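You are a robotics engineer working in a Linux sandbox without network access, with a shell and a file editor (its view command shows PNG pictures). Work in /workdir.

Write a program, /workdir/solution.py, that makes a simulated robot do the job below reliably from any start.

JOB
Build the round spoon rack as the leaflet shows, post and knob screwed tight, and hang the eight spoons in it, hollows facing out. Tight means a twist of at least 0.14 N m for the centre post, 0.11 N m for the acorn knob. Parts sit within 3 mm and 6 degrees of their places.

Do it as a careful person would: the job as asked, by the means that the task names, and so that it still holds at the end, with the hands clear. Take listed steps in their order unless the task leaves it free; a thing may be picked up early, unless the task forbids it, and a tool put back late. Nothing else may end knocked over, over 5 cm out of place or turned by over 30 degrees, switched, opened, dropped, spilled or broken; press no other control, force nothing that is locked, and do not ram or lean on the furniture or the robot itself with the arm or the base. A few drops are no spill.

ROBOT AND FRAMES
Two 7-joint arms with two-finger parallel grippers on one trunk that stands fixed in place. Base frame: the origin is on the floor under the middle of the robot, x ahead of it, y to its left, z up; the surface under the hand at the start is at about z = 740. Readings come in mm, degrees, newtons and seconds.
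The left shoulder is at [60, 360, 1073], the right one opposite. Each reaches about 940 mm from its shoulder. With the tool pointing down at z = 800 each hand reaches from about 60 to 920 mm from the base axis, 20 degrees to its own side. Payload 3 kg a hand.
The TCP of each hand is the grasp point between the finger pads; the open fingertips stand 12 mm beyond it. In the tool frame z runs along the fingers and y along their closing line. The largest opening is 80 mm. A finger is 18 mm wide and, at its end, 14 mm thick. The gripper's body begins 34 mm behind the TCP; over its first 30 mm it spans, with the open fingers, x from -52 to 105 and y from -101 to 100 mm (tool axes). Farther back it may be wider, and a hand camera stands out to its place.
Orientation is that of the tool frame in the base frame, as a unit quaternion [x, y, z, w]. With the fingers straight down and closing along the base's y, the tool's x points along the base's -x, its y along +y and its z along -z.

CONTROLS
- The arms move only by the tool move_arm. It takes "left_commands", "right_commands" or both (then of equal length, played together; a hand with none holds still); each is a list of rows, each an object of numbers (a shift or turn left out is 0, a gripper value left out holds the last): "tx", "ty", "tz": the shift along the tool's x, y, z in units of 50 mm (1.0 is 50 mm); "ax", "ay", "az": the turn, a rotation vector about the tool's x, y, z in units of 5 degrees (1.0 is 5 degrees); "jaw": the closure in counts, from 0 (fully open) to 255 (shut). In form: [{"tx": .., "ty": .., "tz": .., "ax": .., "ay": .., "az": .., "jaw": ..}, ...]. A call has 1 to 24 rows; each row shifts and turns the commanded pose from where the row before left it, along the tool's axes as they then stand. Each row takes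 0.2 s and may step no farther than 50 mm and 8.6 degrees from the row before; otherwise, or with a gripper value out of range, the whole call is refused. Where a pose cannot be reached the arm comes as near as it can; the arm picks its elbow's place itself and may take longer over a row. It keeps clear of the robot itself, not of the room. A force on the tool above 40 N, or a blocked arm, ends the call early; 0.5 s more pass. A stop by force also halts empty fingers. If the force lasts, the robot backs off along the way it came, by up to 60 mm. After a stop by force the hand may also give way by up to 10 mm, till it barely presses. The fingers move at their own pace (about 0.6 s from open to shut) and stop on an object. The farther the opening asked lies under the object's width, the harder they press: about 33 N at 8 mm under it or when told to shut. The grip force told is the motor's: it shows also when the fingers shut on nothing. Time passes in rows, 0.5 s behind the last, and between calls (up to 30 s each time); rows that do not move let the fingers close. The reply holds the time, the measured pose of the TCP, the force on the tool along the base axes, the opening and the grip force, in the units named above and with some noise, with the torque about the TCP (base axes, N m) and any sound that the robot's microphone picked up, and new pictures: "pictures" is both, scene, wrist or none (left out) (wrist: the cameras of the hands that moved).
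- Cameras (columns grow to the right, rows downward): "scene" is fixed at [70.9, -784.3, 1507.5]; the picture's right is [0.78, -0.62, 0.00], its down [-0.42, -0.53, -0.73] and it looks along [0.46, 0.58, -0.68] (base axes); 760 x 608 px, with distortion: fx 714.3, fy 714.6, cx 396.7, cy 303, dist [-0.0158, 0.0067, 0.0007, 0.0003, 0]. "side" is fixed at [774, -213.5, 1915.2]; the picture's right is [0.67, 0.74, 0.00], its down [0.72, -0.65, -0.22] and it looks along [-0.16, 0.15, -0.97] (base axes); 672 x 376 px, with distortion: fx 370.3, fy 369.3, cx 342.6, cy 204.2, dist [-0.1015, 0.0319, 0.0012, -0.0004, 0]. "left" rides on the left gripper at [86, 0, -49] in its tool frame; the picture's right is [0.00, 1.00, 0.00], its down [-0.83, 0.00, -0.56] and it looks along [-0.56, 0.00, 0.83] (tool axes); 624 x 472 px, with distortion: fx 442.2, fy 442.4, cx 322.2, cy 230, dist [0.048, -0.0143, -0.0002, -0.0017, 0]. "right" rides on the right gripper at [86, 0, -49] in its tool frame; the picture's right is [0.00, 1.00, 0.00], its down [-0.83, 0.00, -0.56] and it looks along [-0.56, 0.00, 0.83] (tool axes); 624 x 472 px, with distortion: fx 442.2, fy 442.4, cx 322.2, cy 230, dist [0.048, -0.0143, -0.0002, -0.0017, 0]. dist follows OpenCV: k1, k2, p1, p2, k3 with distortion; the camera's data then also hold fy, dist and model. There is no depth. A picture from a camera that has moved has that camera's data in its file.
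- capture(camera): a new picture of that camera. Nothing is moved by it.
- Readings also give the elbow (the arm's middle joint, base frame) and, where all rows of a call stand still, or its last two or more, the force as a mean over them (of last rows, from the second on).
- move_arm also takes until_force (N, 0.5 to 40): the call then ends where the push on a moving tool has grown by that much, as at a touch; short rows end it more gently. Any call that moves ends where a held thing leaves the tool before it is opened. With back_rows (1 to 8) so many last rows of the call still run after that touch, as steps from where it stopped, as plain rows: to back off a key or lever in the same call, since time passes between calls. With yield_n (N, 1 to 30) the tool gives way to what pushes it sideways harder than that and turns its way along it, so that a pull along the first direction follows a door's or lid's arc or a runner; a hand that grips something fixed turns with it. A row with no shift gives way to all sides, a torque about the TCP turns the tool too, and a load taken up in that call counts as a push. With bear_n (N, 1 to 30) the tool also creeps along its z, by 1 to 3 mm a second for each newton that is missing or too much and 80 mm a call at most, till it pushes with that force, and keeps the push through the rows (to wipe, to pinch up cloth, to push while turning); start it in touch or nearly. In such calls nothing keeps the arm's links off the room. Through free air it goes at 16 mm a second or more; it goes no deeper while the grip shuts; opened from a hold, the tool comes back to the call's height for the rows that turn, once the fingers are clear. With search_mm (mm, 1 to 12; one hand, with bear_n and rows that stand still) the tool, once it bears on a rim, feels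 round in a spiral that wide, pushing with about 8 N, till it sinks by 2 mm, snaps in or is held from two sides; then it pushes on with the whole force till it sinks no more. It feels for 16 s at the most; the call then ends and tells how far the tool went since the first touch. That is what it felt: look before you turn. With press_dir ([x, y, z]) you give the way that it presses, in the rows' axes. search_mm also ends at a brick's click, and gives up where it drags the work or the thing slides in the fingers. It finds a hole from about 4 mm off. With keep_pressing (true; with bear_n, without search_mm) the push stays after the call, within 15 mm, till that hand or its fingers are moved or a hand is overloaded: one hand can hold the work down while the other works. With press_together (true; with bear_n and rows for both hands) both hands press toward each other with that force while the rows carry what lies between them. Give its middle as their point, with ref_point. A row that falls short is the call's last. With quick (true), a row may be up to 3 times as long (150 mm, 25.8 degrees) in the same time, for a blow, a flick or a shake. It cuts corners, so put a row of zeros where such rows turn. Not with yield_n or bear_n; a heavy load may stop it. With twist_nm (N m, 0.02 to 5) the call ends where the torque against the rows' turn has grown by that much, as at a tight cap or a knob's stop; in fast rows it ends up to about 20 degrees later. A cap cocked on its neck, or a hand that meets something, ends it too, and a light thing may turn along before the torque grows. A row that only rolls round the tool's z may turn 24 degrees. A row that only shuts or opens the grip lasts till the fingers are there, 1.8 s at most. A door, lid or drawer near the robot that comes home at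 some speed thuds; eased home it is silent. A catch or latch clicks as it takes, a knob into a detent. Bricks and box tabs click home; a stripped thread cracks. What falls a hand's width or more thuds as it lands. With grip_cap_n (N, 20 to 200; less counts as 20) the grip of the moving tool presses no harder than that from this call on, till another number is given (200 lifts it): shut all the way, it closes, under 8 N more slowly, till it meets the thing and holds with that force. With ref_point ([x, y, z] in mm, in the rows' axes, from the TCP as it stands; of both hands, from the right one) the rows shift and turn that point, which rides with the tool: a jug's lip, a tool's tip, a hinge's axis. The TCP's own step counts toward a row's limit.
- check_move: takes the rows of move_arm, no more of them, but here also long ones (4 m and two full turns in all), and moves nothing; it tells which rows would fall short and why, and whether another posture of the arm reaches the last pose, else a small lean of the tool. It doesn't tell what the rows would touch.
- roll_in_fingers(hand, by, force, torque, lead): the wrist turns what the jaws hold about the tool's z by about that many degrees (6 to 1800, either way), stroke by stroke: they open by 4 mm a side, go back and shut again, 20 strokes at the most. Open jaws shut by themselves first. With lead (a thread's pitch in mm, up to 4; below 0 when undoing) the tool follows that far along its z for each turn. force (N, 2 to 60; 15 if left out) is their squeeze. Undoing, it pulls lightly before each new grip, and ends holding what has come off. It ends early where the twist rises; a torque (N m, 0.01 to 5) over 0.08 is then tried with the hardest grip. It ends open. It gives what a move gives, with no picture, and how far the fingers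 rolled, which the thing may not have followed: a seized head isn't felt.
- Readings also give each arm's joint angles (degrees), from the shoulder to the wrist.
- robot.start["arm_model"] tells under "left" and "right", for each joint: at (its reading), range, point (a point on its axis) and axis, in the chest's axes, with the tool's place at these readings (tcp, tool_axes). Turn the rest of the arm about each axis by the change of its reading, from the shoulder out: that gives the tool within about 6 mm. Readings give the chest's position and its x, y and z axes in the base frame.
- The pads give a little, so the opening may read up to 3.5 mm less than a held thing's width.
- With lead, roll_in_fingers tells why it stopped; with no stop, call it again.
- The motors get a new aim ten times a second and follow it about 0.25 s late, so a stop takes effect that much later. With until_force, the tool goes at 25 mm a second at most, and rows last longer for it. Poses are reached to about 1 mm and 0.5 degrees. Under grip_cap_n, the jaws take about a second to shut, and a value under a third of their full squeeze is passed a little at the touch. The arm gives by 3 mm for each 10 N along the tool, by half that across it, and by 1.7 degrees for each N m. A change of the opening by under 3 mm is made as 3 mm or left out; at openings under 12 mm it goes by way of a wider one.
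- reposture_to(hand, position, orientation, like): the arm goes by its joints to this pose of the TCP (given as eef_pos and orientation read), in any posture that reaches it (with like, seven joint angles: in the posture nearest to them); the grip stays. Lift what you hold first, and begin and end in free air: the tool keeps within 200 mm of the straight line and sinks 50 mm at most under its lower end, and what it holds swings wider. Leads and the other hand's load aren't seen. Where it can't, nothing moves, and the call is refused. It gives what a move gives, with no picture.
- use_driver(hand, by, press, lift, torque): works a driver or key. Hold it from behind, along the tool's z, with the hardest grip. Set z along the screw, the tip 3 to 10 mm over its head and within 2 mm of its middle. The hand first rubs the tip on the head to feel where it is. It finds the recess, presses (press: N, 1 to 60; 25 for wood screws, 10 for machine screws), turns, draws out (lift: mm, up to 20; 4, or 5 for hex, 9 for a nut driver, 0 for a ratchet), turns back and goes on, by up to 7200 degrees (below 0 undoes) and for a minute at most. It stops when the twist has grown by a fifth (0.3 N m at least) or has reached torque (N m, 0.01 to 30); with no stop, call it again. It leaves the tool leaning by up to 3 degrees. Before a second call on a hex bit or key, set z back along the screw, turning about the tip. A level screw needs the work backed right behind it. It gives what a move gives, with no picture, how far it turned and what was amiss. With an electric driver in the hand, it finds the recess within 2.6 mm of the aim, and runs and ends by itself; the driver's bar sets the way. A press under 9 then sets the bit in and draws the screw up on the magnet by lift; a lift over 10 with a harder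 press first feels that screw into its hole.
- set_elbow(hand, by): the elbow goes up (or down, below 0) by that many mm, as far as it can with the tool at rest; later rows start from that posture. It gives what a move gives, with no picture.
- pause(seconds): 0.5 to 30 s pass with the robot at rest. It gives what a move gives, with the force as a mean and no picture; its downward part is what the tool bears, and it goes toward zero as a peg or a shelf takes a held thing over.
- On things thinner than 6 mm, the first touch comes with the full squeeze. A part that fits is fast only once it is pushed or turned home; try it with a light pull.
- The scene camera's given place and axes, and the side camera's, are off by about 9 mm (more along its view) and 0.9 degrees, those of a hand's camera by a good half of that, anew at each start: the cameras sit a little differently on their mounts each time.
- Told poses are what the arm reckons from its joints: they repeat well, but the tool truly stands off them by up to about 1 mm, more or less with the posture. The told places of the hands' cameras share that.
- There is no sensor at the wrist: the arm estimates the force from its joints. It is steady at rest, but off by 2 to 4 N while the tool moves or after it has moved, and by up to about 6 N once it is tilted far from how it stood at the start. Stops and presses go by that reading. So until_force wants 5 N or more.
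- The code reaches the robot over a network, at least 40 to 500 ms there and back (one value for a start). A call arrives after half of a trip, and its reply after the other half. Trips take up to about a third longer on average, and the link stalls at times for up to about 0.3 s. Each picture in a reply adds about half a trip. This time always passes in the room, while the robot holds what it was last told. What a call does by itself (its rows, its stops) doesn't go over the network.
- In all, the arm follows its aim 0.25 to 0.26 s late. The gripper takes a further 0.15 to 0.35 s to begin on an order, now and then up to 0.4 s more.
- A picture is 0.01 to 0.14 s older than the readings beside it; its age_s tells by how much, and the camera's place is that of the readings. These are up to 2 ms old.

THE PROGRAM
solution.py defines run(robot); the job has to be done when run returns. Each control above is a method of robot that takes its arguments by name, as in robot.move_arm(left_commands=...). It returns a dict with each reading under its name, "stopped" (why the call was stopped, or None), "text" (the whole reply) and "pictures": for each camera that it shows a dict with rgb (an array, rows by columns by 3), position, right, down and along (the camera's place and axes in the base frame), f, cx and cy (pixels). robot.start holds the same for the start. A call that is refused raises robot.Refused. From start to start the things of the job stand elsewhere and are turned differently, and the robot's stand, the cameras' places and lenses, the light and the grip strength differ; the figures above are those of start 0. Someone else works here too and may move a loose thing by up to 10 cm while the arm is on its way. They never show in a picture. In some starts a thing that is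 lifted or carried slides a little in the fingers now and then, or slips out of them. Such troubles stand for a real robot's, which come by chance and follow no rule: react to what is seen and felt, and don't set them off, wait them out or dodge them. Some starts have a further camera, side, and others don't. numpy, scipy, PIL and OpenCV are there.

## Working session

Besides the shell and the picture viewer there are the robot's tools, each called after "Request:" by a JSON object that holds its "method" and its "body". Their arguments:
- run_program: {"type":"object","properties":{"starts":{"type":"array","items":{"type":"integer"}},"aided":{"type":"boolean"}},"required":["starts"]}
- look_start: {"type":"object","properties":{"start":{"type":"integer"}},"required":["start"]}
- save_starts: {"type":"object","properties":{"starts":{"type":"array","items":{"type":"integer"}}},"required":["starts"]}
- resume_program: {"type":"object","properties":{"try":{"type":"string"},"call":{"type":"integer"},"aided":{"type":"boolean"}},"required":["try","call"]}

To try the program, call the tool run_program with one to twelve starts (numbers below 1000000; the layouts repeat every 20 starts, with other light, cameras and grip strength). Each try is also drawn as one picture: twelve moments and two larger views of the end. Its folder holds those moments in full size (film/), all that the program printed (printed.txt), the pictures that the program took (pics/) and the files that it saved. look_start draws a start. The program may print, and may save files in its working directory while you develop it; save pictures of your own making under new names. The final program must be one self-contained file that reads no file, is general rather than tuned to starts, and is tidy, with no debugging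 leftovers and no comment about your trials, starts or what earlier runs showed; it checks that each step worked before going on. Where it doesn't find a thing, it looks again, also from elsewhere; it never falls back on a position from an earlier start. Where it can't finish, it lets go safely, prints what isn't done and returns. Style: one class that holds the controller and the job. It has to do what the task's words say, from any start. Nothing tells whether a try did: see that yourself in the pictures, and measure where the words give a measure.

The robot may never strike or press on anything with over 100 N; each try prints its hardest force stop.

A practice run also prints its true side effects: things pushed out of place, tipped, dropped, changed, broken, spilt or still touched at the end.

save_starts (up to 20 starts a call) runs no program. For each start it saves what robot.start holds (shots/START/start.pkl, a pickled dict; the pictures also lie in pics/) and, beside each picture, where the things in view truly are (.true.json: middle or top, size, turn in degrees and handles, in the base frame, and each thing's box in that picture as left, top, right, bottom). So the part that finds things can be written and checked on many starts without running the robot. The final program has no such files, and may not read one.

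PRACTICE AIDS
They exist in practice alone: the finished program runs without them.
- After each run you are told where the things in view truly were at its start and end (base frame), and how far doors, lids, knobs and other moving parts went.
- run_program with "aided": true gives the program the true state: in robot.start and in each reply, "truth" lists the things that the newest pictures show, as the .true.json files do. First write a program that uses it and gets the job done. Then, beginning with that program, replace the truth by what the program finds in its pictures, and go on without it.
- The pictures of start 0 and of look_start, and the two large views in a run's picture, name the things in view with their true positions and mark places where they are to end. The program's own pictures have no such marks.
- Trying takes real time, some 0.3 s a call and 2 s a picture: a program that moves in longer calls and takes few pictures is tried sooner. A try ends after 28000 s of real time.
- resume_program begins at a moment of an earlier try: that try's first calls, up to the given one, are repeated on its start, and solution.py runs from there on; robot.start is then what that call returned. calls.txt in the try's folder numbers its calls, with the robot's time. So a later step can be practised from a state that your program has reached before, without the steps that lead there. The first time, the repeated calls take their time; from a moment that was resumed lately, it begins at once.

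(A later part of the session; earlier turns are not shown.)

```bash
cd /workdir && cat src/30_motion.py src/40_look.py
```

```text
class Trouble(Exception):
    """A step did not work."""


class OutOfReach(Trouble):
    """A hand cannot get to where it is needed."""


class RackBuilder:
    """The controller of both arms and the job."""

    def __init__(self, robot):
        self.robot = robot
        self.now = robot.start
        self.arm = {hand: read_arm(robot.start, hand) for hand in HANDS}
        self.aim = {hand: self.pose(hand) for hand in HANDS}
        self.mount = {hand: np.zeros(6) for hand in HANDS}
        self.table = {}
        self.held = {hand: None for hand in HANDS}
        self.loose = {shape.name: [] for shape in KINDS}
        self.built = []
        self.rack = None
        self.leaflet = []
        self.ground = None
        self.stale = False
        self.calibrated = False
        self.driven = {}
        self.tight = []
        self.spun = 0.0
        self.random = np.random.default_rng(0)

    # ------------------------------------------------------------ readings and plain moves

    def pose(self, hand):
        return np.array(self.now[hand + "_eef_pos"]), Rotation.from_quat(self.now[hand + "_orientation"]).as_matrix()

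    def posture(self, hand):
        return np.array(self.now[hand + "_joint angles"])

    def width(self, hand):
        return self.now[hand + "_width"]

    def force(self, hand):
        return np.array(self.now[hand + "_contact_force"])

    def send(self, hand, rows, **options):
        """Plays rows on one hand and tells whether they ran to their end."""
        for first in range(0, len(rows), 24):
            self.now = self.robot.move_arm(**{hand + "_commands": rows[first:first + 24]}, **options)
            if self.now["stopped"]:
                break
        return not self.now["stopped"]

    def move(self, hand, position=None, axes=None, step=45.0, rest=0, **options):
        """Moves the tool in a straight line, step mm a row, and tells whether it got through."""
        start, start_axes = self.aim[hand]
        position = start if position is None else np.array(position, float)
        axes = start_axes if axes is None else axes
        swing = Rotation.from_matrix(start_axes.T @ axes).as_rotvec(degrees=True)
        count = max(1, int(np.ceil(max(length(position - start) / step, length(swing) / 8))))
        steps = [np.r_[(position - start) @ start_axes @ turn(swing, row / count), swing] / count for row in range(count)]
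        through = self.send(hand, rows_of(steps) + [{}] * rest, **options)
        self.keep_aim(hand, position, axes)
        self.check_hold(hand)
        return through

    def check_hold(self, hand):
        held = self.held[hand]
        if held and self.width(hand) < held.width - 5:
            self.held[hand], self.stale = None, True
            raise Trouble(f"the {held.shape.name} slipped out of the {hand} hand")

    def keep_aim(self, hand, position, axes):
        """Takes the pose as the commanded one, but the measured pose if the hand did not get there."""
        true_position, true_axes = self.pose(hand)
        askew = np.degrees(Rotation.from_matrix(axes.T @ true_axes).magnitude())
        missed = self.now["stopped"] or length(true_position - position) > 16 or askew > 3
        self.aim[hand] = (true_position, true_axes) if missed else (position, axes)

    def shift(self, hand, offset, **options):
        return self.move(hand, self.aim[hand][0] + offset, **options)

    def roll(self, hand, degrees, step=20.0, lead=0.0):
        """Turns the tool about its fingers, clockwise when they point down; it advances by lead in each turn."""
        position, axes = self.aim[hand]
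        count, advance = int(np.ceil(abs(degrees) / step)), lead * degrees / 360
        through = self.send(hand, rows_of([np.r_[advance * Z, degrees * Z] / count] * count))
        self.keep_aim(hand, position + advance * axes[:, 2], axes @ turn(Z, degrees))
        if not through:
            raise Trouble(f"the {hand} hand was stopped while it turned")

    def home_in(self, hand, point, target, axes, heights):
        """Brings a point of the tool frame down over the target, working off what the joints' friction leaves.

        Gives the position to command for the point to be at the target.
        """
        aim = target - axes @ point
        for height in heights:
            if not self.move(hand, aim + height * Z, axes, step=5, rest=1, until_force=14):
                raise Trouble(f"the {hand} hand met something on its way down")
            aim = aim + np.clip(target - placed(point, self.pose(hand)), -1.5, 1.5) * [1, 1, 0]
        return aim

    def lower(self, hand, goal, force):
        """Pushes down to the goal till it meets the force twice at one height, and eases off.

        Gives the way that is left.
        """
        height = np.inf
        for _ in range(5):
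            through = self.move(hand, goal - force / STIFFNESS * Z, step=5, until_force=force)
            height, before = self.pose(hand)[0][2], height
            if through or before - height < 0.8 or height < goal[2] + 1:
                break
        self.move(hand, np.r_[goal[:2], height])
        return self.pose(hand)[0][2] - goal[2]

    def jaws(self, hand, width):
        self.send(hand, [{"jaw": float(np.clip(255 * (1 - width / 80), 0, 255))}])
        return self.width(hand)

    # ------------------------------------------------------------ ways through the room

    def solids(self, but=()):
        """What stands on the table, but for the named kinds of loose parts and the rack."""
        things = [(shape, pose) for shape in KINDS if shape.name not in but for pose in self.loose[shape.name]]
        if "rack" not in but:
            things += [(shape, chained(self.rack, pose)) for shape, pose in self.built]
        return self.leaflet + [solid for shape, pose in things for solid in solids_of(shape, pose)]

    def carried(self, hand, opening=None):
        """Balls in the tool frame that cover the fingers and what they hold."""
        out = (self.width(hand) if opening is None else opening) / 2 + 7
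        fingers = [(0, side * out, z, 9) for side in (-1, 1) for z in (3, -14, -30)]
        return fingers + (balls_of(self.held[hand].shape, self.held[hand].pose) if self.held[hand] else [])

    def clearance(self, hand, postures, extra=(), but=(), beside=None):
        """The least gap in each posture to the table, the things on it, the trunk and the other arm.

        beside is the other arm's posture if it is not the present one.
        """
        centres, radii = body_balls(self.arm[hand], postures, extra)
        gaps = np.minimum(centres[..., 2] - TABLE, distance_to(drum([-30, 0], 190, 0, 1800), centres))
        low = centres[..., 2] - radii < TABLE + 330
        for solid in self.solids(but):
            gaps[low] = np.minimum(gaps[low], distance_to(solid, centres[low]))
        other = OTHER[hand]
        if other not in but:
            beside = self.posture(other) if beside is None else beside
            (others,), other_radii = body_balls(self.arm[other], beside[None], self.carried(other) if extra else ())
            apart = cdist(centres.reshape(-1, 3), others) - other_radii
            gaps = np.minimum(gaps, apart.min(1).reshape(gaps.shape))
        return (gaps - radii).min(1)

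    def rate(self, hand, options, but=(), tries=10):
        """Ranks options (cost, poses) by how well the arm can pass through their poses in straight lines.

        The fingers and their load have to be clear only at the first pose. Gives (cost, number of the
        option, first posture) for each option that is in reach and clear.
        """
        arm, here, tries = self.arm[hand], self.posture(hand), max(tries, 60 // len(options))
        count = len(options) * tries
        seeds = arm.at + self.random.normal(size=(count, 7)) * [30, 20, 40, 20, 50, 25, 0]
        seeds[:, 6] = self.random.uniform(arm.low[6], arm.high[6], count)
        seeds[::tries] = here
        postures = np.clip(seeds, arm.low, arm.high)
        cost = np.repeat([float(option[0]) for option in options], tries)
        for leg in range(len(options[0][1])):
            positions, axes = (np.repeat([option[1][leg][part] for option in options], tries, 0) for part in (0, 1))
            postures, miss = solve_postures(arm, positions, axes, postures, *((12,) if leg else (40, 0.5)))
            if not leg:
                first = postures
                cost += np.abs(first - here) @ JOINT_COST / 200 + (first[:, 2] / 45) ** 2
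            room = (np.minimum(postures - arm.low, arm.high - postures) / JOINT_MARGIN).min(1)
            gap = self.clearance(hand, postures, () if leg else self.carried(hand), but)
            cost += 6 * np.maximum(0, 1 - room) ** 2 + np.maximum(0, 30 - gap) ** 2 / (300 if leg else 100)
            cost[(miss > 1) | (room < 0.2) | (gap < 2) | (np.abs(first[:, 2]) > ELBOW_SWING)] = np.inf
        best = cost.reshape(-1, tries).argmin(1) + tries * np.arange(len(options))
        return sorted(((cost[i], i // tries, first[i]) for i in best if np.isfinite(cost[i])), key=lambda r: r[0])

    def reach(self, hand, options, but=()):
        """Takes the hand to the first pose of the best option, whose number it gives."""
        for _ in range(2):
            for _, number, posture in self.rate(hand, options, but)[:4]:
                if self.travel(hand, posture, options[number][1][0]):
                    return number
        raise OutOfReach(f"the {hand} hand finds no way to {np.round(options[0][1][-1][0])}")

    def route(self, hand, goal):
        """Postures between which the joints can go straight from here to the goal, or None."""
        arm, here = self.arm[hand], self.posture(hand)
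        carried = self.carried(hand)
        ends = np.minimum(25, self.clearance(hand, np.array([here, goal]), carried) - 2)

        def clear(a, b):
            way = np.linspace(a, b, int(np.abs(b - a).max() / 3) + 3)
            tcp = tool_poses(arm, np.r_[[here, goal], way])[0]
            gone = length(tcp[2:, None] - tcp[:2])
            return np.all(self.clearance(hand, way, carried) >= np.minimum(25, (ends + gone / 8).min(1)))

        def span(*stops):
            return length(np.diff([here, *stops, goal], axis=0) * JOINT_COST).sum()

        if clear(here, goal):
            return [goal]
        count = 150
        around = here + (goal - here) * self.random.choice([0, 0.25, 0.5, 0.75, 1], (count, 1))
        positions, axes = tool_poses(arm, around)
        positions += self.random.uniform([-1, -0.6, 0], [0.3, 0.6, 1.2], (count, 3)) * self.random.uniform(40, 300, (count, 1))
        stops = solve_postures(arm, positions, axes, around, 12)[0]
        stops = np.clip(stops, arm.low + 6, arm.high - 6)
        stops = sorted(stops[self.clearance(hand, stops, carried) > 30], key=span)[:70]
        early, late = [], []
        for stop in stops:
            before, after = clear(here, stop), clear(stop, goal)
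            if before and after:
                return [stop, goal]
            early += [stop] * bool(before)
            late += [stop] * bool(after)
        for a, b in sorted(product(early, late), key=lambda pair: span(*pair))[:150]:
            if clear(a, b):
                return [a, b, goal]
        return None

    def travel(self, hand, goal, pose):
        """Goes to a posture and its pose by a clear route, and tells whether it got there."""
        arm, stops = self.arm[hand], self.route(hand, goal)
        if stops is None:
            return False
        while stops:
            here = self.posture(hand)
            positions, axes = tool_poses(arm, np.linspace(here, stops[0], 9))
            bulge = length(positions - np.linspace(positions[0], positions[-1], 9)).max()
            if bulge < 60 and positions[:, 2].min() > min(positions[[0, -1], 2]) - 30:
                position, orientation = pose if len(stops) == 1 else (positions[-1], axes[-1])
                try:
                    self.now = self.robot.reposture_to(
                        hand=hand, position=np.array(position, float).tolist(), like=stops[0].tolist(),
                        orientation=Rotation.from_matrix(orientation).as_quat().tolist())
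                except self.robot.Refused:
                    if np.abs(stops[0] - here).max() < 20:
                        return False
                else:
                    self.keep_aim(hand, position, orientation)
                    self.check_hold(hand)
                    if self.now["stopped"]:
                        return False
                    stops.pop(0)
                    continue
            stops.insert(0, (here + stops[0]) / 2)
        return True

    def park(self, hand):
        place = np.array([330, 560 if hand == LEFT else -560, 1150.0])
        if length(self.pose(hand)[0] - place) > 20:
            self.reach(hand, [(0, [(place, facing(0))])])

    # ------------------------------------------------------------ looking

    def picture(self, hand):
        return self.robot.capture(camera=hand)["pictures"][hand]

    def look(self, hand):
        return read_view(self.picture(hand), self.mount[hand], self.table[hand])

    def aim_camera(self, hand, target, distance, heading=None, lean=PLUMB):
        """Points the hand's camera at the target, as nearly in the wanted way as it can."""
        swings = (0, -30, 30, -60, 60, -90, 90) if heading is None else (0, -15, 15, -30, 30)
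        self.reach(hand, [(abs(swing) / (60 if heading is None else 10) + abs(more_lean) / 8 + farther / 40,
                           [viewpoint(target, distance + farther, (heading or 0) + swing, lean + more_lean)])
                          for swing in swings for more_lean in (0, -12, -24) for farther in (0, 60, 120)])

    def sweep(self):
        """Pictures of the whole table, each with the hand that took it."""
        pictures = []
        for hand, rows in ((LEFT, (350, 50)), (RIGHT, (-200, -520))):
            self.park(OTHER[hand])
            for y, xs in zip(rows, ((420, 750), (750, 420))):
                for x in xs:
                    self.aim_camera(hand, np.array([x, y, TABLE]), 490, heading=0)
                    pictures.append((hand, self.picture(hand)))
        return pictures

    def read_views(self, pictures):
        return [read_view(picture, self.mount[hand], self.table[hand]) for hand, picture in pictures]

    def mounted(self, shape):
        return [seat for other, seat in self.built if other is shape]

    def open_seats(self, shape):
        return [seat for seat in SEATS[shape.name] if all(length(seat[0] - full[0]) > 1 for full in self.mounted(shape))]

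    def spot(self, shape, views, middle, reach, slack=0.0):
        """Finds the loose parts of one kind around the middle and notes them in place of what was noted there."""
        count = shape.count - len(self.mounted(shape)) - sum(bool(held) and held.shape is shape for held in self.held.values())
        taken = self.solids(but=("block", "spindle") if shape in (BLOCK, SPINDLE) else (shape.name,))
        poses = [pose for rests in shape.rests for pose in candidates(shape, views, rests, middle, reach, taken)]
        stored = [(hole, np.eye(3)) for block in self.loose["block"] for hole in placed(BLOCK_HOLES, block)]
        found = recognise(shape, stored * (shape is SPINDLE), views)
        found = (found + recognise(shape, poses * (len(found) < count), views, slack))[:count]
        unseen = [pose for pose in self.loose[shape.name]
                  if np.any(np.abs(placed(shape.middle, pose) - middle)[:2] > np.subtract(reach, 10))
                  and all(length(pose[0] - other[0]) > 20 for other in found)]
        self.loose[shape.name] = (found + unseen)[:count]
        return found

    def take_stock(self, views):
        """Notes the loose parts and the free ground that views of the whole table show."""
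        self.loose, self.stale = {shape.name: [] for shape in KINDS}, False
        for shape in KINDS:
            if len(self.mounted(shape)) < shape.count:
                self.spot(shape, views, WORKSPACE, EXTENT)
        places, maps = level_maps(views, TABLE, WORKSPACE, EXTENT, 4)
        bare = ndimage.binary_closing(maps["table"] > 0.5)
        for solid in self.solids(but=("rack", "spoon", "spindle"))[len(self.leaflet):]:
            bare |= distance_to(solid, places) < 10
        self.ground = places, 4 * ndimage.distance_transform_edt(bare)

    def survey(self):
        """Calibrates both hand cameras and notes what lies on the table."""
        pictures = self.sweep()
        self.table = {hand: table_colour([picture for taker, picture in pictures if taker == hand]) for hand in HANDS}
        views = self.read_views(pictures)
        self.take_stock(views)
        for edge, axes in candidates(LEAFLET_EDGE, views, *LEAFLET_EDGE.rests, [800, -100], [220, 380])[:1]:
            leaning = axes @ turn(Y, 30)
            self.leaflet = [box(edge + 150 * leaning[:, 2], [8, 235, 160], leaning)]
        self.calibrate_camera(RIGHT, WHEEL, [8, 8, 0.5, 0.1, 0.1, 3])
        self.calibrate_camera(LEFT, SPOON, [8, 8, 6, 1, 1, 3])
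        self.take_stock(self.read_views(pictures))
        self.calibrated = True

    def calibrate_camera(self, hand, shape, play):
        """Works out the camera's mount from views of the marks on parts of one kind."""
        self.park(OTHER[hand])
        for _ in range(3):
            self.search(shape, hand, slack=8)
            poses = sorted(self.loose[shape.name], key=lambda pose: pose[0][0])[:4]
            target = np.mean([placed(shape.marks.mean(0), pose) for pose in poses], 0)
            sightings = []
            for distance, heading, lean in ((280, 0, PLUMB), (210, 60, 20), (220, 0, 0), (210, -70, 20), (170, 0, 28)):
                try:
                    self.aim_camera(hand, target, distance, heading, lean)
                except OutOfReach:
                    continue
                view = self.look(hand)
                matches = [match_on_table(shape, pose, view, slack=10) for pose in poses]
                sightings.append((view, [alike(shape, match.pose, pose) if match.marks >= 4 else None
                                         for match, pose in zip(matches, poses)]))
            result = calibrate(shape, poses, sightings, play)
            if result.met >= 36 and result.share > 0.85:
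                self.mount[hand] = result.mount
                return
        raise Trouble(f"the {hand} camera could not be calibrated")

    def search(self, shape, hand, near=None, slack=0.0, anywhere=False):
        """Looks for a kind of part from above where it was last seen, then all over the table."""
        known = self.loose[shape.name]
        if near is None and known:
            near = placed(shape.middle, known[0])
        if near is not None and not anywhere:
            for looker in (hand, OTHER[hand]):
                try:
                    self.park(OTHER[looker])
                    self.aim_camera(looker, np.r_[near[:2], TABLE], 360)
                except OutOfReach:
                    continue
                views = [self.look(looker)]
                if shape is SPINDLE:
                    self.spot(BLOCK, views, near, 170)
                if self.spot(shape, views, near, 130, slack):
                    return
                break
        self.take_stock(self.read_views(self.sweep()))
        if not self.loose[shape.name]:
            raise Trouble(f"no {shape.name} is to be seen")

    def see_load(self, hand, view):
        """Measures how the held part sits in the fingers."""
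        held, tool = self.held[hand], self.pose(hand)
        pivot, best = chained(tool, (held.pivot, np.eye(3))), None
        for slide, pitch in product((0, 5, -5, 11), (0, 4, -4, 9, -9)):
            guess = nudged(chained(tool, held.taken), np.r_[-slide * tool[1][2], 0, pitch, 0], pivot)
            match = fit(held.shape, guess, [view], LOAD_PLAY, pivot)
            match.worth = worth(match) - (abs(slide) + abs(pitch)) / 200
            best = match if best is None or match.worth > best.worth else best
            if best.worth > {"spindle": 0.8, "spoon": 1.05}.get(held.shape.name, 0.45):
                break
        if convincing(held.shape, best, nails=4):
            held.pose = relative(tool, best.pose)
        return best

    def see_rack(self, view, turns=(0,), guess=None):
        """Measures where the mounted wheel is, which may have been turned clockwise by about one of the angles."""
        def off(axes, other):
            return heading_of(other[:, 0] @ axes)

        place, axes = guess or self.rack
        shape = CAGE if self.mounted(CROWN) else WHEEL
        matches = [fit(shape, (place, axes @ turn(Z, -angle)), [view], [3, 3, 0.3, 0, 0, 2]) for angle in turns]
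        matches = [match for match, angle in zip(matches, turns)
                   if match.marks >= 4 and abs(off(match.pose[1], axes) - angle) < 5]
        if not matches:
            return False
        place, axes = max(matches, key=lambda match: match.marks - abs(wrapped(off(match.pose[1], self.rack[1]), 45)) / 30).pose
        found = alike(WHEEL, (np.r_[place[:2], TABLE + WHEEL_HEIGHT], axes), self.rack)
        self.spun += off(found[1], self.rack[1])
        self.rack = found
        return True

    def find_rack(self):
        """Looks for the rack from above, or at a slant under its crown, and gives the view."""
        shape, lean, more = (CAGE, 15, 90) if self.mounted(CROWN) else (WHEEL, PLUMB, 0)
        self.park(LEFT)
        for distance, heading in ((250 + more, None), (400, 40), (400, -40)):
            self.aim_camera(RIGHT, self.rack[0], distance, heading, lean)
            view = self.look(RIGHT)
            guess = nail_pattern(shape, view, self.rack[0][2], self.rack[0], 150)
            if guess and self.see_rack(view, (0, 22.5), guess):
                return view
        raise Trouble("the wheel is not to be seen on its foot")

    def check_rack(self):
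        """Measures the rack's place from where the right hand is, and gives the view."""
        view = self.look(RIGHT)
        if not self.see_rack(view, (0, 4, -4)):
            self.shift(RIGHT, 50 * Z, step=15)
            self.find_rack()
            raise Trouble("the rack is not where it was")
        return view
```

```bash
cd /workdir && cat src/50_hands.py
```

```text
    # ------------------------------------------------------------ taking, passing and setting down

    def close_on(self, hand, shape, pose, along, width, spare=1.5):
        """Shuts the jaws on a part, which they centre between them, and checks that they hold it."""
        found = self.jaws(hand, 0)
        if not width - 7 < found < width + spare:
            self.jaws(hand, max(found, width) + 14)
            raise Trouble(f"the {hand} hand missed the {shape.name}")
        inside = relative(self.pose(hand), pose)
        pivot = placed(along * Z, inside)
        inside = inside[0] - pivot[1] * Y, inside[1]
        self.held[hand] = Record(shape=shape, pose=inside, taken=inside, pivot=pivot * [1, 0, 1], width=found, rest=pose)

    def let_go(self, hand, lift, spare=14):
        self.held[hand], width = None, self.held[hand].width
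        self.jaws(hand, width + spare)
        self.shift(hand, lift * Z, step=15)

    def grips(self, shape, pose, leans=(0, -12, 10, -24), skews=(0,)):
        """The ways (cost, tool axes) to take a part from the table; more lean leaves no room to pass it on."""
        if not is_upright(pose):
            rolls = (0, 12, -12) if shape is not SPINDLE and placed(shape.lower[0] * Z, pose)[2] > TABLE + 10 else (0,)
            return [(abs(lean) / 6 + abs(roll) / 5 + abs(wrapped(skew, 180)) / 8,
                     turn(toward(bearing(pose) + skew), roll) @ facing(bearing(pose) + skew, lean))
                    for skew, lean, roll in product(skews, leans, rolls)]
        leans = (0, 10, -10, 20, -20, 28) if shape is SPINDLE else (0,)
        return [(abs(heading) / 90 + abs(lean) / 3, facing(heading, lean))
                for heading in wrapped(bearing(pose) + np.arange(22.5, 360, 45)) for lean in leans]

    def grasp(self, hand, shape, pose, grips, hold=None, askew=False):
        """Takes a loose part by a hold (place on its axis, width) and lifts it.

        A part that is taken askew turns as the jaws shut. A standing post or knob is centred both ways.
        """
        def way_in(pose, axes):
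            """The point that is gripped and the way back from it."""
            point = placed(along * Z, pose)
            if upright:
                return point, Z
            fingertips = max(TABLE, point[2] - shape.radius) + 1.5 + np.abs(axes[2]) @ (9, 0, 12)
            return np.r_[point[:2], max(point[2] + 2.5, fingertips)], -axes[:, 2]

        upright = is_upright(pose)
        along, width = hold or (shape.upper if upright else shape.lower)
        hover = shape.height - along + 55 if upright else 85
        swings = range(0, 91, 15) if shape.name in THREADS and upright else (0,)
        self.jaws(hand, width + (11 if width < 20 else 18) + 18 * askew)
        options = [(cost, [(point + way * back, axes) for way in (hover, hover / 2)] +
                    [(point, turn(Z, swing) @ axes) for swing in swings])
                   for cost, axes in grips for point, back in [way_in(pose, axes)]]
        axes = grips[self.reach(hand, options)][1]
        match = match_nearby(shape, pose, self.look(hand))
        if not convincing(shape, match):
            self.shift(hand, 60 * way_in(pose, axes)[1])
            self.search(shape, hand, placed(shape.middle, pose))
            raise Trouble(f"the {shape.name} is not where it was")
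        self.loose[shape.name] = [match.pose if other is pose else other for other in self.loose[shape.name]]
        pose, axes = match.pose, turn(Z, wrapped(bearing(match.pose) - bearing(pose), 45)) @ axes
        point, back = way_in(pose, axes)
        self.move(hand, point + (hover - 30) * back, axes, step=20)
        self.move(hand, self.home_in(hand, np.zeros(3), point, axes, (14, 6)), step=5, rest=1, until_force=10)
        if askew:
            skew = wrapped(heading_of(axes[:, 1]) + 90 - heading_of(pose[1][:, 2]), 180)
            pose = nudged(pose, np.r_[0 * Z, skew * Z], (point, np.eye(3)))
        self.close_on(hand, shape, pose, along, width, 14 if askew else 1.5)
        if swings[-1]:
            centred, self.held[hand] = chained(self.pose(hand), self.held[hand].pose), None
            self.jaws(hand, width + 18)
            self.roll(hand, -swings[-1])
            self.close_on(hand, shape, centred, along, width)
        self.loose[shape.name] = [other for other in self.loose[shape.name] if other is not match.pose]
        self.shift(hand, 30 * back, step=10)
        self.shift(hand, (75 if upright and shape is SPINDLE else 35) * back, step=25)

    def tool_for(self, hand, target, heading):
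        """The tool pose, as near the heading as the part allows, that holds it upright at the target."""
        held = self.held[hand]
        wanted = heading_of((target[1].T @ facing(heading) @ held.pose[1])[:, 0])
        axes = target[1] @ turn(Z, held.shape.step * np.round(wanted / held.shape.step)) @ held.pose[1].T
        return target[0] - axes @ held.pose[0], axes

    def free_spots(self, radius, near):
        """Well spread places (cost, spot) on the bare table with that much room, and with room for the hand."""
        places, room = self.ground
        places = places[::3, ::3][room[::3, ::3] > radius]
        cramp = np.zeros(len(places))
        for solid in self.solids():
            cramp = np.maximum(cramp, (125 - distance_to(solid, places + 80 * Z)) * (solid.centre[2] > TABLE + 30))
            cramp[distance_to(solid, places + (solid.centre[2] - TABLE) * Z) < radius] = np.inf
        axis = (self.rack or self.loose["foot"][0])[0]
        cost = length((places - near)[:, :2]) / 150 + cramp / 12 + np.maximum(0, HAND_ROOM + 35 - length((places - axis)[:, :2])) / 12
        spots = []
        while np.isfinite(cost).any() and len(spots) < 40:
            spots.append((cost.min(), places[cost.argmin()]))
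            cost[length(places - spots[-1][1]) < 50] = np.inf
        return spots

    def put_down(self, hand, near, rests):
        """Lays the held part on a free spot in one of the ways (cost, height, axes) and notes it there.

        A lying part goes where the left hand can take it up again.
        """
        held = self.held[hand]
        shape = held.shape
        options, poses = [], []
        for remoteness, spot in self.free_spots(max(shape.radius + 15, 30 + shape.height / 3), near):
            for cost, height, axes in rests:
                poses.append((np.r_[(spot - axes @ (shape.height / 2 * Z))[:2], height], axes))
                tool = axes @ held.pose[1].T
                down = poses[-1][0] - tool @ held.pose[0]
                options.append((cost + remoteness, [(down + 70 * Z, tool), (down, tool)]))
        if not options:
            raise Trouble("the table has no free spot")
        if not is_upright(poses[0]):
            retakes = [(0, [(placed(shape.lower[0] * Z, pose) + rise * Z, facing(bearing(pose))) for rise in (85, 10)])
                       for pose in poses]
            costs = {number: cost for cost, number, _ in self.rate(LEFT, retakes, but=(RIGHT,), tries=4)}
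            options = [(cost + costs.get(number, 30), way) for number, (cost, way) in enumerate(options)]
        number = self.reach(hand, options)
        down = options[number][1][1][0] + (0 if is_upright(poses[number]) else 4.5) * Z
        self.move(hand, down + 22 * Z, step=20)
        if self.lower(hand, down, 6) > 8:
            raise Trouble(f"the {shape.name} met something on the table")
        self.loose[shape.name].insert(0, poses[number])
        self.let_go(hand, shape.height + 10 if is_upright(poses[number]) else 60, spare=20)

    def set_down(self, hand):
        """Sets the held part on the table: as it lay, or upright, or at a slant if it is too slim to stand."""
        held, level = self.held[hand], (0 * Z, np.eye(3))
        place, axes = held.rest
        near = place if held.shape.mark is NAIL else np.array([self.table_edge() + 110, -100, TABLE])
        headings = range(-135, 181, 45)
        if not is_upright(held.rest):
            self.put_down(hand, np.array([480, 60, TABLE]), [
                (abs(heading + 30) / 60, min(place[2], TABLE + max(11, held.width / 2 + 2)), turn(Z, heading - heading_of(axes[:, 2])) @ axes)
                for heading in range(-120, 61, 30)])
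        elif held.shape.shade == "pale":
            slant = np.degrees(np.arccos(50 / held.shape.upper[0]))
            self.put_down(hand, near, [(0, TABLE + 2, facing(heading, slant) @ held.pose[1]) for heading in headings])
            self.stale = True
        else:
            self.put_down(hand, near, [(abs(heading) / 90, TABLE, self.tool_for(hand, level, heading)[1] @ held.pose[1])
                                       for heading in headings])

    def empty_hands(self, but=None):
        for hand in HANDS:
            if self.held[hand] and self.held[hand].shape is not but:
                self.set_down(hand)

    def bring_near(self, shape, poses):
        """Moves one of these lying parts to where the left hand can take it the right way round."""
        for skews, hold, pose, hand in product(([0], [22, -22, 42, -42]), [shape.lower] + HOLDS[shape.name], poses, HANDS):
            grips = self.grips(shape, pose, (0, 14, -14, 26, -28, -45, -60, -68), np.add.outer((0, 180), skews).ravel())
            self.park(OTHER[hand])
            try:
                self.grasp(hand, shape, pose, grips, hold, askew=any(skews))
            except OutOfReach:
                continue
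            return self.set_down(hand)
        raise OutOfReach(f"no hand can get at the {shape.name}")

    def present(self):
        """Holds the left hand's part upright, well over the table, for the right one; gives the fingers' heading."""
        held = self.held[LEFT]
        edge, options, takes = self.table_edge(), [], []
        for inward, y, z, heading in product((70, 140, 210, 280), (0, 100, 200, 300), (915, 960), (-130, -105, -80)):
            axes = turn(Z, heading_of((facing(heading, -90) @ held.pose[1])[:, 0])) @ held.pose[1].T
            place = np.array([edge + inward, y, z])
            options.append(((z - 915) / 30 + max(0, 210 - inward) / 25, [(place, axes), (place - 90 * axes[:, 2], axes)]))
            takes.append((heading, chained((place, axes), held.pose)))
        for tries in (5, 20):
            best = self.rate(LEFT, options, but=(RIGHT,), tries=tries)[:40]
            ways = [(cost, self.takes(held.shape, *takes[number])[0][1]) for cost, number, _ in best]
            pairs = [best[rank][1:] for _, rank, taking in (self.rate(RIGHT, ways, but=(LEFT,)) if best else [])
                     if self.clearance(RIGHT, taking[None], beside=best[rank][2])[0] > 12]
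            for number, posture in pairs[:4]:
                if self.travel(LEFT, posture, options[number][1][0]):
                    return takes[number][0]
        raise OutOfReach(f"the hands find no place to pass the {held.shape.name}")

    def table_edge(self):
        places, room = self.ground
        return places[..., 0][room > 30].min() - 30

    def takes(self, shape, heading, pose):
        """The right hand's ways (cost, poses) to take a part from above that the left one points toward the heading."""
        along = max(shape.upper[0], shape.lower[0] + 27)
        point, up = placed(along * Z, pose), pose[1][:, 2]
        backs = [(0, pose[1][:, 0])] if shape is SPOON else [
            (abs(swing) / 20, unit(np.cross(np.cross(up, toward(heading + swing)), up))) for swing in (0, 25, -25, 50, -50)]
        return [(cost, [(point + (shape.height - along + 50) * up, axes), (point, axes)])
                for cost, back in backs for axes in [np.array([back, np.cross(back, up), -up]).T]]

    def hand_over(self):
        """Passes a part that the left hand took lying to the right hand, upright."""
        shape = self.held[LEFT].shape
        self.park(RIGHT)
        self.jaws(RIGHT, shape.upper[1] + 20)
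        heading = self.present()
        if shape is SPOON:
            self.see_load(LEFT, self.look(LEFT))
        held = self.held[LEFT]
        pose = chained(self.pose(LEFT), held.pose)
        options = self.takes(shape, heading, pose)
        point, axes = options[self.reach(RIGHT, options)][1][1]
        self.move(RIGHT, point - (shape.height - shape.upper[0] + 20) * axes[:, 2], step=20)
        try:
            self.home_in(RIGHT, np.zeros(3), point, axes, (10, 0))
            self.close_on(RIGHT, shape, pose, (point - pose[0]) @ pose[1][:, 2], shape.upper[1])
        except Trouble:
            self.shift(RIGHT, 80 * Z, step=15)
            self.park(RIGHT)
            self.set_down(LEFT)
            self.stale = True
            raise
        self.held[LEFT] = None
        self.jaws(LEFT, held.width + 22)
        self.shift(LEFT, -90 * self.aim[LEFT][1][:, 2], step=25)
        self.park(LEFT)

    def loose_parts(self, shape):
        """The poses of the loose parts of a kind, in the order in which they are best taken."""
        if self.stale or not self.loose[shape.name]:
            self.search(shape, RIGHT, anywhere=True)
        return sorted(self.loose[shape.name], key=lambda pose: -pose[0][0] if is_upright(pose) else pose[0][1] - 2000)

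    def pick(self, shape):
        """Takes a part of a kind, an upright one with the right hand; tells whether one was in reach."""
        for pose in self.loose_parts(shape):
            hand = RIGHT if is_upright(pose) else LEFT
            self.park(OTHER[hand])
            with suppress(OutOfReach):
                self.grasp(hand, shape, pose, self.grips(shape, pose))
                return True
        return False

    def fetch(self, shape):
        """Gets a part upright into the right hand, however it rests."""
        self.empty_hands(but=shape)
        if not any(self.held.values()) and not self.pick(shape):
            self.bring_near(shape, [pose for pose in self.loose[shape.name] if not is_upright(pose)])
            if not self.pick(shape):
                raise OutOfReach(f"no hand can get at the {shape.name}")
        if self.held[LEFT]:
            self.hand_over()

    def upend(self, shape):
        """Sees to it that the post or the knob stands on the table."""
        in_hand = any(held and held.shape is shape for held in self.held.values())
        if in_hand or not is_upright(self.loose_parts(shape)[0]):
            self.fetch(shape)
            self.set_down(RIGHT)
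```

```bash
cd /workdir && cat src/60_job.py
```

```text
    # ------------------------------------------------------------ fitting parts

    def come_over(self, ways, gates):
        """Carries the held part to a gate (an offset) of the best of the ways (cost, target, heading) in.

        Gives the number of that way.
        """
        options = []
        for cost, target, heading in ways:
            place, axes = self.tool_for(RIGHT, target, heading)
            options += [(cost + rank / 2, [(place + target[1] @ gate, axes), (place + gate[2] / 2 * Z, axes), (place, axes)])
                        for rank, gate in enumerate(gates)]
        return self.reach(RIGHT, options) // len(gates)

    def insert(self, target, heading, depth, force, offset):
        """Sets the held part into its place, which it enters depth mm higher; gives the way that is left."""
        point, (_, axes) = self.held[RIGHT].pose[0], self.tool_for(RIGHT, target, heading)
        aim = self.home_in(RIGHT, point, target[0] + axes @ offset + depth * Z, axes, (11, 7, 3)) - depth * Z
        gap = self.lower(RIGHT, aim, 8)
        if force > 8 and gap < depth - 2.5:
            gap = self.lower(RIGHT, aim, force)
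        return gap

    def fit_in(self, seat, heading, depth, force):
        """Tries the held part at its seat on the rack, measuring both anew each time, till it enters.

        Gives the way that is left.
        """
        for offset in TRIALS:
            place, axes = self.tool_for(RIGHT, chained(self.rack, seat), heading)
            self.move(RIGHT, place + (depth + 18) * Z, axes, step=15, rest=1)
            self.see_load(RIGHT, self.check_rack())
            gap = self.insert(chained(self.rack, seat), heading, depth, force, offset)
            if gap < depth - 4:
                return gap
            self.shift(RIGHT, 10 * Z, step=10)
        raise Trouble(f"the {self.held[RIGHT].shape.name} does not go into its place")

    def hemmed_in(self):
        """The spoons that lie so near the foot that the wheel would keep the hands from them."""
        return [pose for pose in self.loose["spoon"] for foot in self.loose["foot"]
                if length((placed(SPOON.lower[0] * Z, pose) - foot[0])[:2]) < HAND_ROOM]

    def make_room(self):
        """Gets post, knob and spoons out from under the place of the wheel."""
        self.upend(KNOB)
        self.upend(POST)
        self.empty_hands()
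        for _ in range(3):
            if self.stale or not self.loose["foot"]:
                self.search(FOOT, RIGHT, anywhere=True)
            if self.hemmed_in():
                self.bring_near(SPOON, self.hemmed_in())

    def mount_wheel(self):
        """Sets the large wheel on the stud of the foot."""
        self.make_room()
        self.park(LEFT)
        self.search(FOOT, RIGHT)
        seat = self.loose["foot"][0][0] + WHEEL_HEIGHT * Z
        headings = range(-60, 61, 20)
        heading = headings[self.reach(RIGHT, [
            (abs(heading) / 30, [(seat + height * Z, facing(heading)) for height in (90, 26)]) for heading in headings])]
        match = fit(FOOT, self.loose["foot"][0], [self.look(RIGHT)], [4, 4, 0.3, 0.7, 0.7, 0], (seat, np.eye(3)))
        if not convincing(FOOT, match):
            raise Trouble("the foot is not where it was")
        target = np.r_[placed(WHEEL_HEIGHT * Z, match.pose)[:2], seat[2]], np.eye(3)
        self.fetch(WHEEL)
        self.come_over([(0, target, heading)], [(STUD_LENGTH + 35) * Z])
        for offset in TRIALS[1:]:
            self.see_load(RIGHT, self.look(RIGHT))
            gap = self.insert(target, heading, STUD_LENGTH, 8, offset)
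            if abs(gap) < 3:
                self.rack = target[0], turn(Z, heading_of(chained(self.pose(RIGHT), self.held[RIGHT].pose)[1][:, 0]))
                self.built = [(shape, SEATS[shape.name][0]) for shape in (FOOT, WHEEL)]
                self.loose["foot"] = []
                self.let_go(RIGHT, 70, spare=20)
                return
            self.shift(RIGHT, (STUD_LENGTH + 20 - gap) * Z, step=10)
            if gap < 0:
                break
        raise Trouble("the wheel does not go onto the stud")

    def mount_spindle(self):
        """Presses a spindle into the next free hole of the wheel."""
        self.fetch(SPINDLE)
        seat = self.open_seats(SPINDLE)[0]
        inward = heading_of(-self.rack[1] @ seat[0])
        ways = [(abs(skew) / 20, chained(self.rack, seat), inward + skew) for skew in range(-180, 180, 15)]
        gap = self.fit_in(seat, ways[self.come_over(ways, [85 * Z])][2], TENON, 20)
        if gap < -9:
            raise Trouble("the spindle did not meet the wheel")
        self.built.append((SPINDLE, seat))
        self.let_go(RIGHT, 50, spare=11)

    def spindle_leans(self):
        """How far the top of each mounted spindle stands off its place, in the rack's frame."""
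        view, leans = self.find_rack(), []
        for seat in self.mounted(SPINDLE):
            pose = chained(self.rack, seat)
            pivot = placed(TENON / 2 * Z, pose), np.eye(3)
            match = max((fit(SPINDLE, nudged(pose, np.r_[0, 0, 0, tilt], pivot), [view], [0.1, 0.1, 0.5, 3, 3, 0], pivot)
                         for tilt in np.r_[[0 * Z], ring(3.5, 6)]), key=lambda match: match.outline)
            log("spindle", match.outline, (match.pose[1] - pose[1])[:, 2] * 71)
            if not convincing(SPINDLE, match):
                self.built = [part for part in self.built if part[1] is not seat]
                self.stale = True
                raise Trouble("a spindle is missing from the wheel")
            leans.append((seat, (SPINDLE.height - TENON / 2) * match.pose[1][:, 2] @ self.rack[1] * [1, 1, 0]))
        return leans

    def straighten(self, seat, lean):
        """Draws a spindle upright by shutting the jaws on it over its hole, and presses it home."""
        along, width = SPINDLE.upper
        across = heading_of(self.rack[1] @ lean)
        headings = [(abs(skew) / 10, facing(across + side + skew)) for side in (-90, 90) for skew in (0, 15, -15, 30, -30)]
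        self.jaws(RIGHT, width + 13)
        grip = seat[0] + (along + 2) * Z
        axes = headings[self.reach(RIGHT, [(cost, [(placed(grip + height * Z, self.rack), axes) for height in (60, 0)])
                                           for cost, axes in headings])][1]
        self.check_rack()
        aim = self.home_in(RIGHT, np.zeros(3), placed(grip, self.rack), axes, (22, 12, 4, 0))
        self.close_on(RIGHT, SPINDLE, chained(self.rack, seat), along, width)
        self.lower(RIGHT, aim, 16)
        self.let_go(RIGHT, 50, spare=11)

    def mount_crown(self):
        """Sets the spindles upright and presses the crown onto their tenons."""
        self.empty_hands()
        for _ in range(4):
            leaning = [(seat, lean) for seat, lean in self.spindle_leans() if length(lean) > 1.1]
            if not leaning:
                break
            for seat, lean in leaning:
                self.straighten(seat, lean)
        self.fetch(CROWN)
        seat = SEATS["crown"][0]
        ways = [(abs(heading) / 30, chained(self.rack, seat), heading) for heading in range(-60, 61, 15)]
        gap = self.fit_in(seat, ways[self.come_over(ways, [65 * Z])][2], POST.height - 42, 22)
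        if abs(gap) > 2.2:
            self.shift(RIGHT, (65 - gap) * Z, step=10)
            raise Trouble("the crown does not go down over the spindles")
        self.built.append((CROWN, seat))
        self.let_go(RIGHT, 50, spare=20)

    # ------------------------------------------------------------ screwing

    def wind_back(self, poses, rise):
        """Takes the right hand over the one of the poses from which it can best turn clockwise; gives its number."""
        return self.reach(RIGHT, [
            (0, [(place + rise * Z, axes)] + [(place, turn(Z, -swing) @ axes) for swing in np.linspace(0, FIRST_STROKE, 7)])
            for place, axes in poses])

    def start_thread(self, shape):
        """Sets the post or the knob on its stud and turns it till the thread draws it down."""
        self.upend(shape)
        self.fetch(shape)
        seat, (pitch, _), headings = SEATS[shape.name][0], THREADS[shape.name], range(-180, 180, 15)
        heading = headings[self.wind_back([self.tool_for(RIGHT, chained(self.rack, seat), h) for h in headings], 45)]
        for offset in TRIALS[1:6]:
            self.check_rack()
            target = chained(self.rack, seat)
            point, (_, axes) = self.held[RIGHT].pose[0], self.tool_for(RIGHT, target, heading)
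            aim = self.home_in(RIGHT, point, target[0] + THREAD * Z + axes @ offset, axes, (14, 9, 5))
            self.lower(RIGHT, aim - 3 * Z, 6)
            self.shift(RIGHT, -3 * Z, rest=2)
            top = self.pose(RIGHT)[0][2]
            self.roll(RIGHT, FIRST_STROKE, 12, pitch)
            drawn = top - self.pose(RIGHT)[0][2]
            log("top", top - aim[2], drawn)
            self.shift(RIGHT, 3 * Z)
            if drawn > 0.5 * pitch * FIRST_STROKE / 360 and abs(top - aim[2]) < 5:
                self.built.append((shape, seat))
                self.driven[shape.name] = FIRST_STROKE
                self.let_go(RIGHT, 45)
                return
            self.roll(RIGHT, -FIRST_STROKE - 10, 12, pitch)
            self.shift(RIGHT, 35 * Z, step=10)
        raise Trouble(f"the thread of the {shape.name} does not catch")

    def grip_screw(self, shape, afresh=False):
        """Shuts the right hand on the mounted post or knob."""
        (along, width), (pitch, run) = shape.upper, THREADS[shape.name]
        grip = SEATS[shape.name][0][0] + (along + pitch / 360 * max(0, run - self.driven[shape.name])) * Z
        if afresh:
            self.park(LEFT)
            self.jaws(RIGHT, width + 14)
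            self.wind_back([(placed(grip, self.rack), facing(heading)) for heading in range(-180, 180, 15)], 50)
            self.check_rack()
        self.move(RIGHT, placed(grip, self.rack), step=15, rest=1)
        if not width - 5 < self.jaws(RIGHT, 0) < width + 1.5:
            self.jaws(RIGHT, width + 14)
            raise Trouble(f"the right hand missed the {shape.name}")

    def twist(self):
        """Turns the right hand a little way clockwise and tells whether the rack turned with it."""
        before = self.spun
        self.roll(RIGHT, TWIST, 4)
        self.see_rack(self.look(RIGHT), np.linspace(0, TWIST, 4))
        log("twist", self.spun - before, self.spun)
        return self.spun - before > TWIST / 2

    def press(self, force):
        """Presses down on what the right hand holds, or takes the push off it."""
        self.move(RIGHT, np.r_[self.aim[RIGHT][0][:2], self.pose(RIGHT)[0][2] - force / STIFFNESS], rest=1)

    def tighten(self, shape):
        """Runs the post or the knob down and twists it hard, with a push that keeps the foot from slipping.

        The thread is at its stop when the rack, not pushed, turns with the hand.
        """
        name, width, (pitch, run) = shape.name, shape.upper[1], THREADS[shape.name]
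        self.grip_screw(shape, afresh=True)
        while (stroke := min(240, run - self.driven[name])) > 1:
            self.press(5)
            self.roll(RIGHT, stroke, 16, pitch)
            self.driven[name] += stroke
            self.press(0)
            self.jaws(RIGHT, width + 12)
            self.roll(RIGHT, -stroke, 23.5)
            self.see_rack(self.look(RIGHT), (0, 5, 10, 15))
            self.grip_screw(shape)
        at_stop = False
        for _ in range(4):
            self.press(11)
            for _ in range(3):
                self.twist()
            self.press(0)
            was_at_stop, at_stop = at_stop, self.twist()
            if was_at_stop and at_stop:
                self.tight.append(name)
                break
        self.jaws(RIGHT, width + 14)
        self.shift(RIGHT, 60 * Z, step=15)
        self.find_rack()
        if name not in self.tight:
            raise Trouble(f"the {name} is not tight yet")

    def turn_rack(self, degrees):
        """Turns the rack clockwise by its knob, taking most of its weight."""
        goal = self.spun + degrees
        self.grip_screw(KNOB, afresh=True)
        self.shift(RIGHT, 2 * Z)
        for _ in range(int(FIRST_STROKE / TWIST)):
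            if self.spun > goal - TWIST / 2:
                break
            self.twist()
        self.shift(RIGHT, -2 * Z)
        self.jaws(RIGHT, KNOB.upper[1] + 14)
        self.shift(RIGHT, 60 * Z, step=15)

    # ------------------------------------------------------------ the spoons

    def near_slots(self, turns):
        """For each clockwise turn of the rack, the free slots that the right hand could then serve."""
        headings = np.arange(-210, -14, 15)
        options = [(0, [(place + turn(Z, heading) @ gate, axes), (place, axes)]) for heading in headings
                   for place, axes in [(self.rack[0] + 82 * toward(heading) + 54 * Z, facing(heading + 180))] for gate in GATES]
        served = {headings[number // len(GATES)] for cost, number, _ in self.rate(RIGHT, options, but=(LEFT,)) if cost < 14}
        return [[seat for seat in self.open_seats(SPOON)
                 if sum(abs(wrapped(heading_of(self.rack[1] @ seat[0]) - angle - heading)) <= 15 for heading in served) > 1]
                for angle in turns]

    def hang_spoon(self):
        """Hangs a spoon in a free slot with its hollow outward, and looks whether it hangs there."""
        turns = np.arange(0, FIRST_STROKE, TWIST)
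        slots = self.near_slots(turns)
        if not slots[0] and not any(self.held.values()):
            counts = np.array([len(seats) for seats in slots])
            return self.turn_rack(turns[np.convolve(counts, [1, 3, 1], "same").argmax()])
        self.fetch(SPOON)
        seats = slots[0] or self.open_seats(SPOON)
        seat = seats[self.come_over([(0, chained(self.rack, seat), 0) for seat in seats], GATES)]
        gap = self.fit_in(seat, 0, HANDLE, 8)
        if abs(gap) > 6:
            self.shift(RIGHT, (HANDLE + 20 - gap) * Z, step=15)
            raise Trouble("the spoon does not go down into its slot")
        self.let_go(RIGHT, 55, spare=11)
        pose = chained(self.rack, seat)
        match = fit(SPOON, pose, [self.look(RIGHT)], [1, 1, 3, 3, 3, 3], (placed(HANDLE * Z, pose), pose[1]))
        log("hung", match.outline, relative(pose, match.pose))
        if match.outline < 0.35:
            self.stale = True
            raise Trouble("the spoon does not hang in its slot")
        self.built.append((SPOON, seat))

    # ------------------------------------------------------------ the job

    def steps_left(self):
        """The steps (name, action) of the leaflet that are not done yet, in their order."""
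        steps = [
            (self.calibrated, "survey the table", self.survey),
            (self.mounted(WHEEL), "set the large wheel on the foot", self.mount_wheel),
            (self.mounted(POST), "start the centre post", lambda: self.start_thread(POST)),
            ("post" in self.tight, "tighten the centre post", lambda: self.tighten(POST)),
            (not self.open_seats(SPINDLE), "set the spindles", self.mount_spindle),
            (self.mounted(CROWN), "press the crown on", self.mount_crown),
            (self.mounted(KNOB), "start the knob", lambda: self.start_thread(KNOB)),
            ("knob" in self.tight, "tighten the knob", lambda: self.tighten(KNOB)),
            (not self.open_seats(SPOON), "hang the spoons", self.hang_spoon),
            (abs(wrapped(self.spun)) < 20, "turn the rack back", lambda: self.turn_rack(-self.spun % 360))]
        return [(name, action) for done, name, action in steps if not done]

    def back_off(self):
        """Lets go of the rack and lifts each hand that is down among the things."""
        for hand in (RIGHT, LEFT):
            if not self.held[hand] and self.now[hand + "_grip_force"] > 5:
                self.jaws(hand, self.width(hand) + 12)
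            if self.clearance(hand, self.posture(hand)[None], self.carried(hand), but=(RIGHT,))[0] < 20:
                self.shift(hand, 70 * Z, step=15)

    def attempt(self, action):
        """Does one step and tells whether it worked."""
        for step in (action, self.back_off):
            try:
                step()
                return step is action
            except (Trouble, self.robot.Refused) as trouble:
                print(f"Trouble: {trouble}.")
        return False

    def do_job(self):
        """Works through the leaflet, trying a failed step anew, and ends with both hands empty and clear."""
        failures = 0
        for _ in range(80):
            if not self.steps_left() or failures == 6:
                break
            failures = 0 if self.attempt(self.steps_left()[0][1]) else failures + 1
        for hand in HANDS:
            if self.held[hand]:
                self.attempt(lambda: self.set_down(hand))
        for hand in HANDS:
            self.attempt(lambda: self.park(hand))
        left = [name for name, _ in self.steps_left()]
        print("Not done: " + "; ".join(left) + "." if left else "The rack is built and its eight spoons hang in it.")
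```

```bash
cd /workdir && cat src/x5.py; cat bench.py; cat dry.py; cat lg.sh; ls runs | tail -30; cat runs/043*/printed.txt | head -20
```

```text
def run(robot):
    b = RackBuilder(robot); rng = np.random.default_rng(1)
    home, a0 = b.aim[RIGHT]
    def J(w): return {'jaw': float(255*(1-w/80))}
    for name in ('direct', 'two', 'three', 'cap'):
        out = []; ws = []
        for i in range(60):
            d = a0 @ np.r_[rng.uniform(-.5,.5), rng.uniform(-1,1), rng.uniform(-.5,1)]
            b.move(RIGHT, home + d, a0)
            rows = dict(direct=[J(0)], two=[J(38), J(0)], three=[J(37), J(33), J(0)], cap=[J(0)])[name]
            b.send(RIGHT, rows, until_force=6, **({'grip_cap_n': 60} if name == 'cap' else {}))
            if b.now['stopped']: out.append((i, b.now['stopped'][32:80]))
            ws.append(b.width(RIGHT))
            if b.now['stopped']:
                b.aim[RIGHT] = b.pose(RIGHT)
                b.move(RIGHT, home + d, a0, rest=1)
            g = b.now['right_grip_force']
            b.jaws(RIGHT, 54)
        print(name, out, min(ws), max(ws), g, b.now['time'])
exec(open('tools.py').read()); exec(open('off.py').read()); exec(open('hov.py').read()); exec(open('lay.py').read())
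RUNS=sorted(os.path.basename(d) for d in glob.glob('runs/03[568]_*'))
def truth(run):
    i=int(run.split('start')[1])%20; T=layout(i)
    return built_state(i).loose['spoon'],[np.r_[t['centre'][:2],746] for t in T if 'spindle' in t['name']]
def stock(run):
    b=offline(run,cks(run)[1]); vs=survey_views(run,b); b.take_stock(vs); return b,vs
exec(open('bench.py').read())
class Got(Exception): pass
def dry(b):
    def travel(hand,goal,pose):
        if b.route(hand,goal) is None: return False
        raise Got(hand,goal,pose)
    b.travel=travel; b.park=lambda h:None
    def jaws(h,w): b.now[h+'_width']=w
    b.jaws=jaws
    for h in HANDS: setq(b,h,[-20,-42,-13,144,-9,77,-28])
    return b
if __name__=='__main__':
  for run,ck,name in (('038_start56',cks('038_start56')[-2],'spindle'),('038_start53',47,'knob')):
    b=dry(offline(run,ck)); t0=time.time()
    try: b.bring_near(K[name],b.loose[name])
    except Got as g: print(run,g.args[0],g.args[2][0],g.args[2][1][:,2],time.time()-t0)
    except Trouble as e: print(run,e,time.time()-t0)
  run='038_start58'; b=offline(run,138); keep=dict(b.loose); b.take_stock(survey_views(run,b)); b.loose=keep
  q=b.posture(LEFT); dry(b); setq(b,LEFT,q); t0=time.time()
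  try: b.set_down(LEFT)
  except Got as g: print(run,g.args[0],g.args[2][0],time.time()-t0)
#!/bin/sh
# lg.sh RUN FROM TO [regex]
sed -E "s/ t[0-9.]+ / /; s/\{'until_force': ([0-9.]+)\}/uf\1/; s/, /,/g; s/ +/ /g; s/\. move //" /workdir/runs/$1*/log.txt | awk -v a=$2 -v b=$3 '$1>=a && $1<=b' | grep -E "${4:-.}" | cut -c1-${W:-130}
036_start41
036_start42
036_start43
036_start44
036_start45
036_start46
036_start47
036_start48
036_start49
036_start50
036_start51
036_start52
037_start51
038_start53
038_start54
038_start55
038_start56
038_start57
038_start58
038_start59
038_start61
038_start62
038_start66
038_start67
038_start69
039_start54
040_start54
041_start54
042_start54
043_start54
direct [] 33.1 33.1 26.2 540.7
two [(7, 'he force on the tool passed its limit at 45 N (t')] 33.1 33.1 26.0 768.5
three [] 33.1 33.1 26.0 1074.4
cap [(37, 'he force on the tool changed by as much as was a')] 0.0 33.1 18.5 1310.6
```

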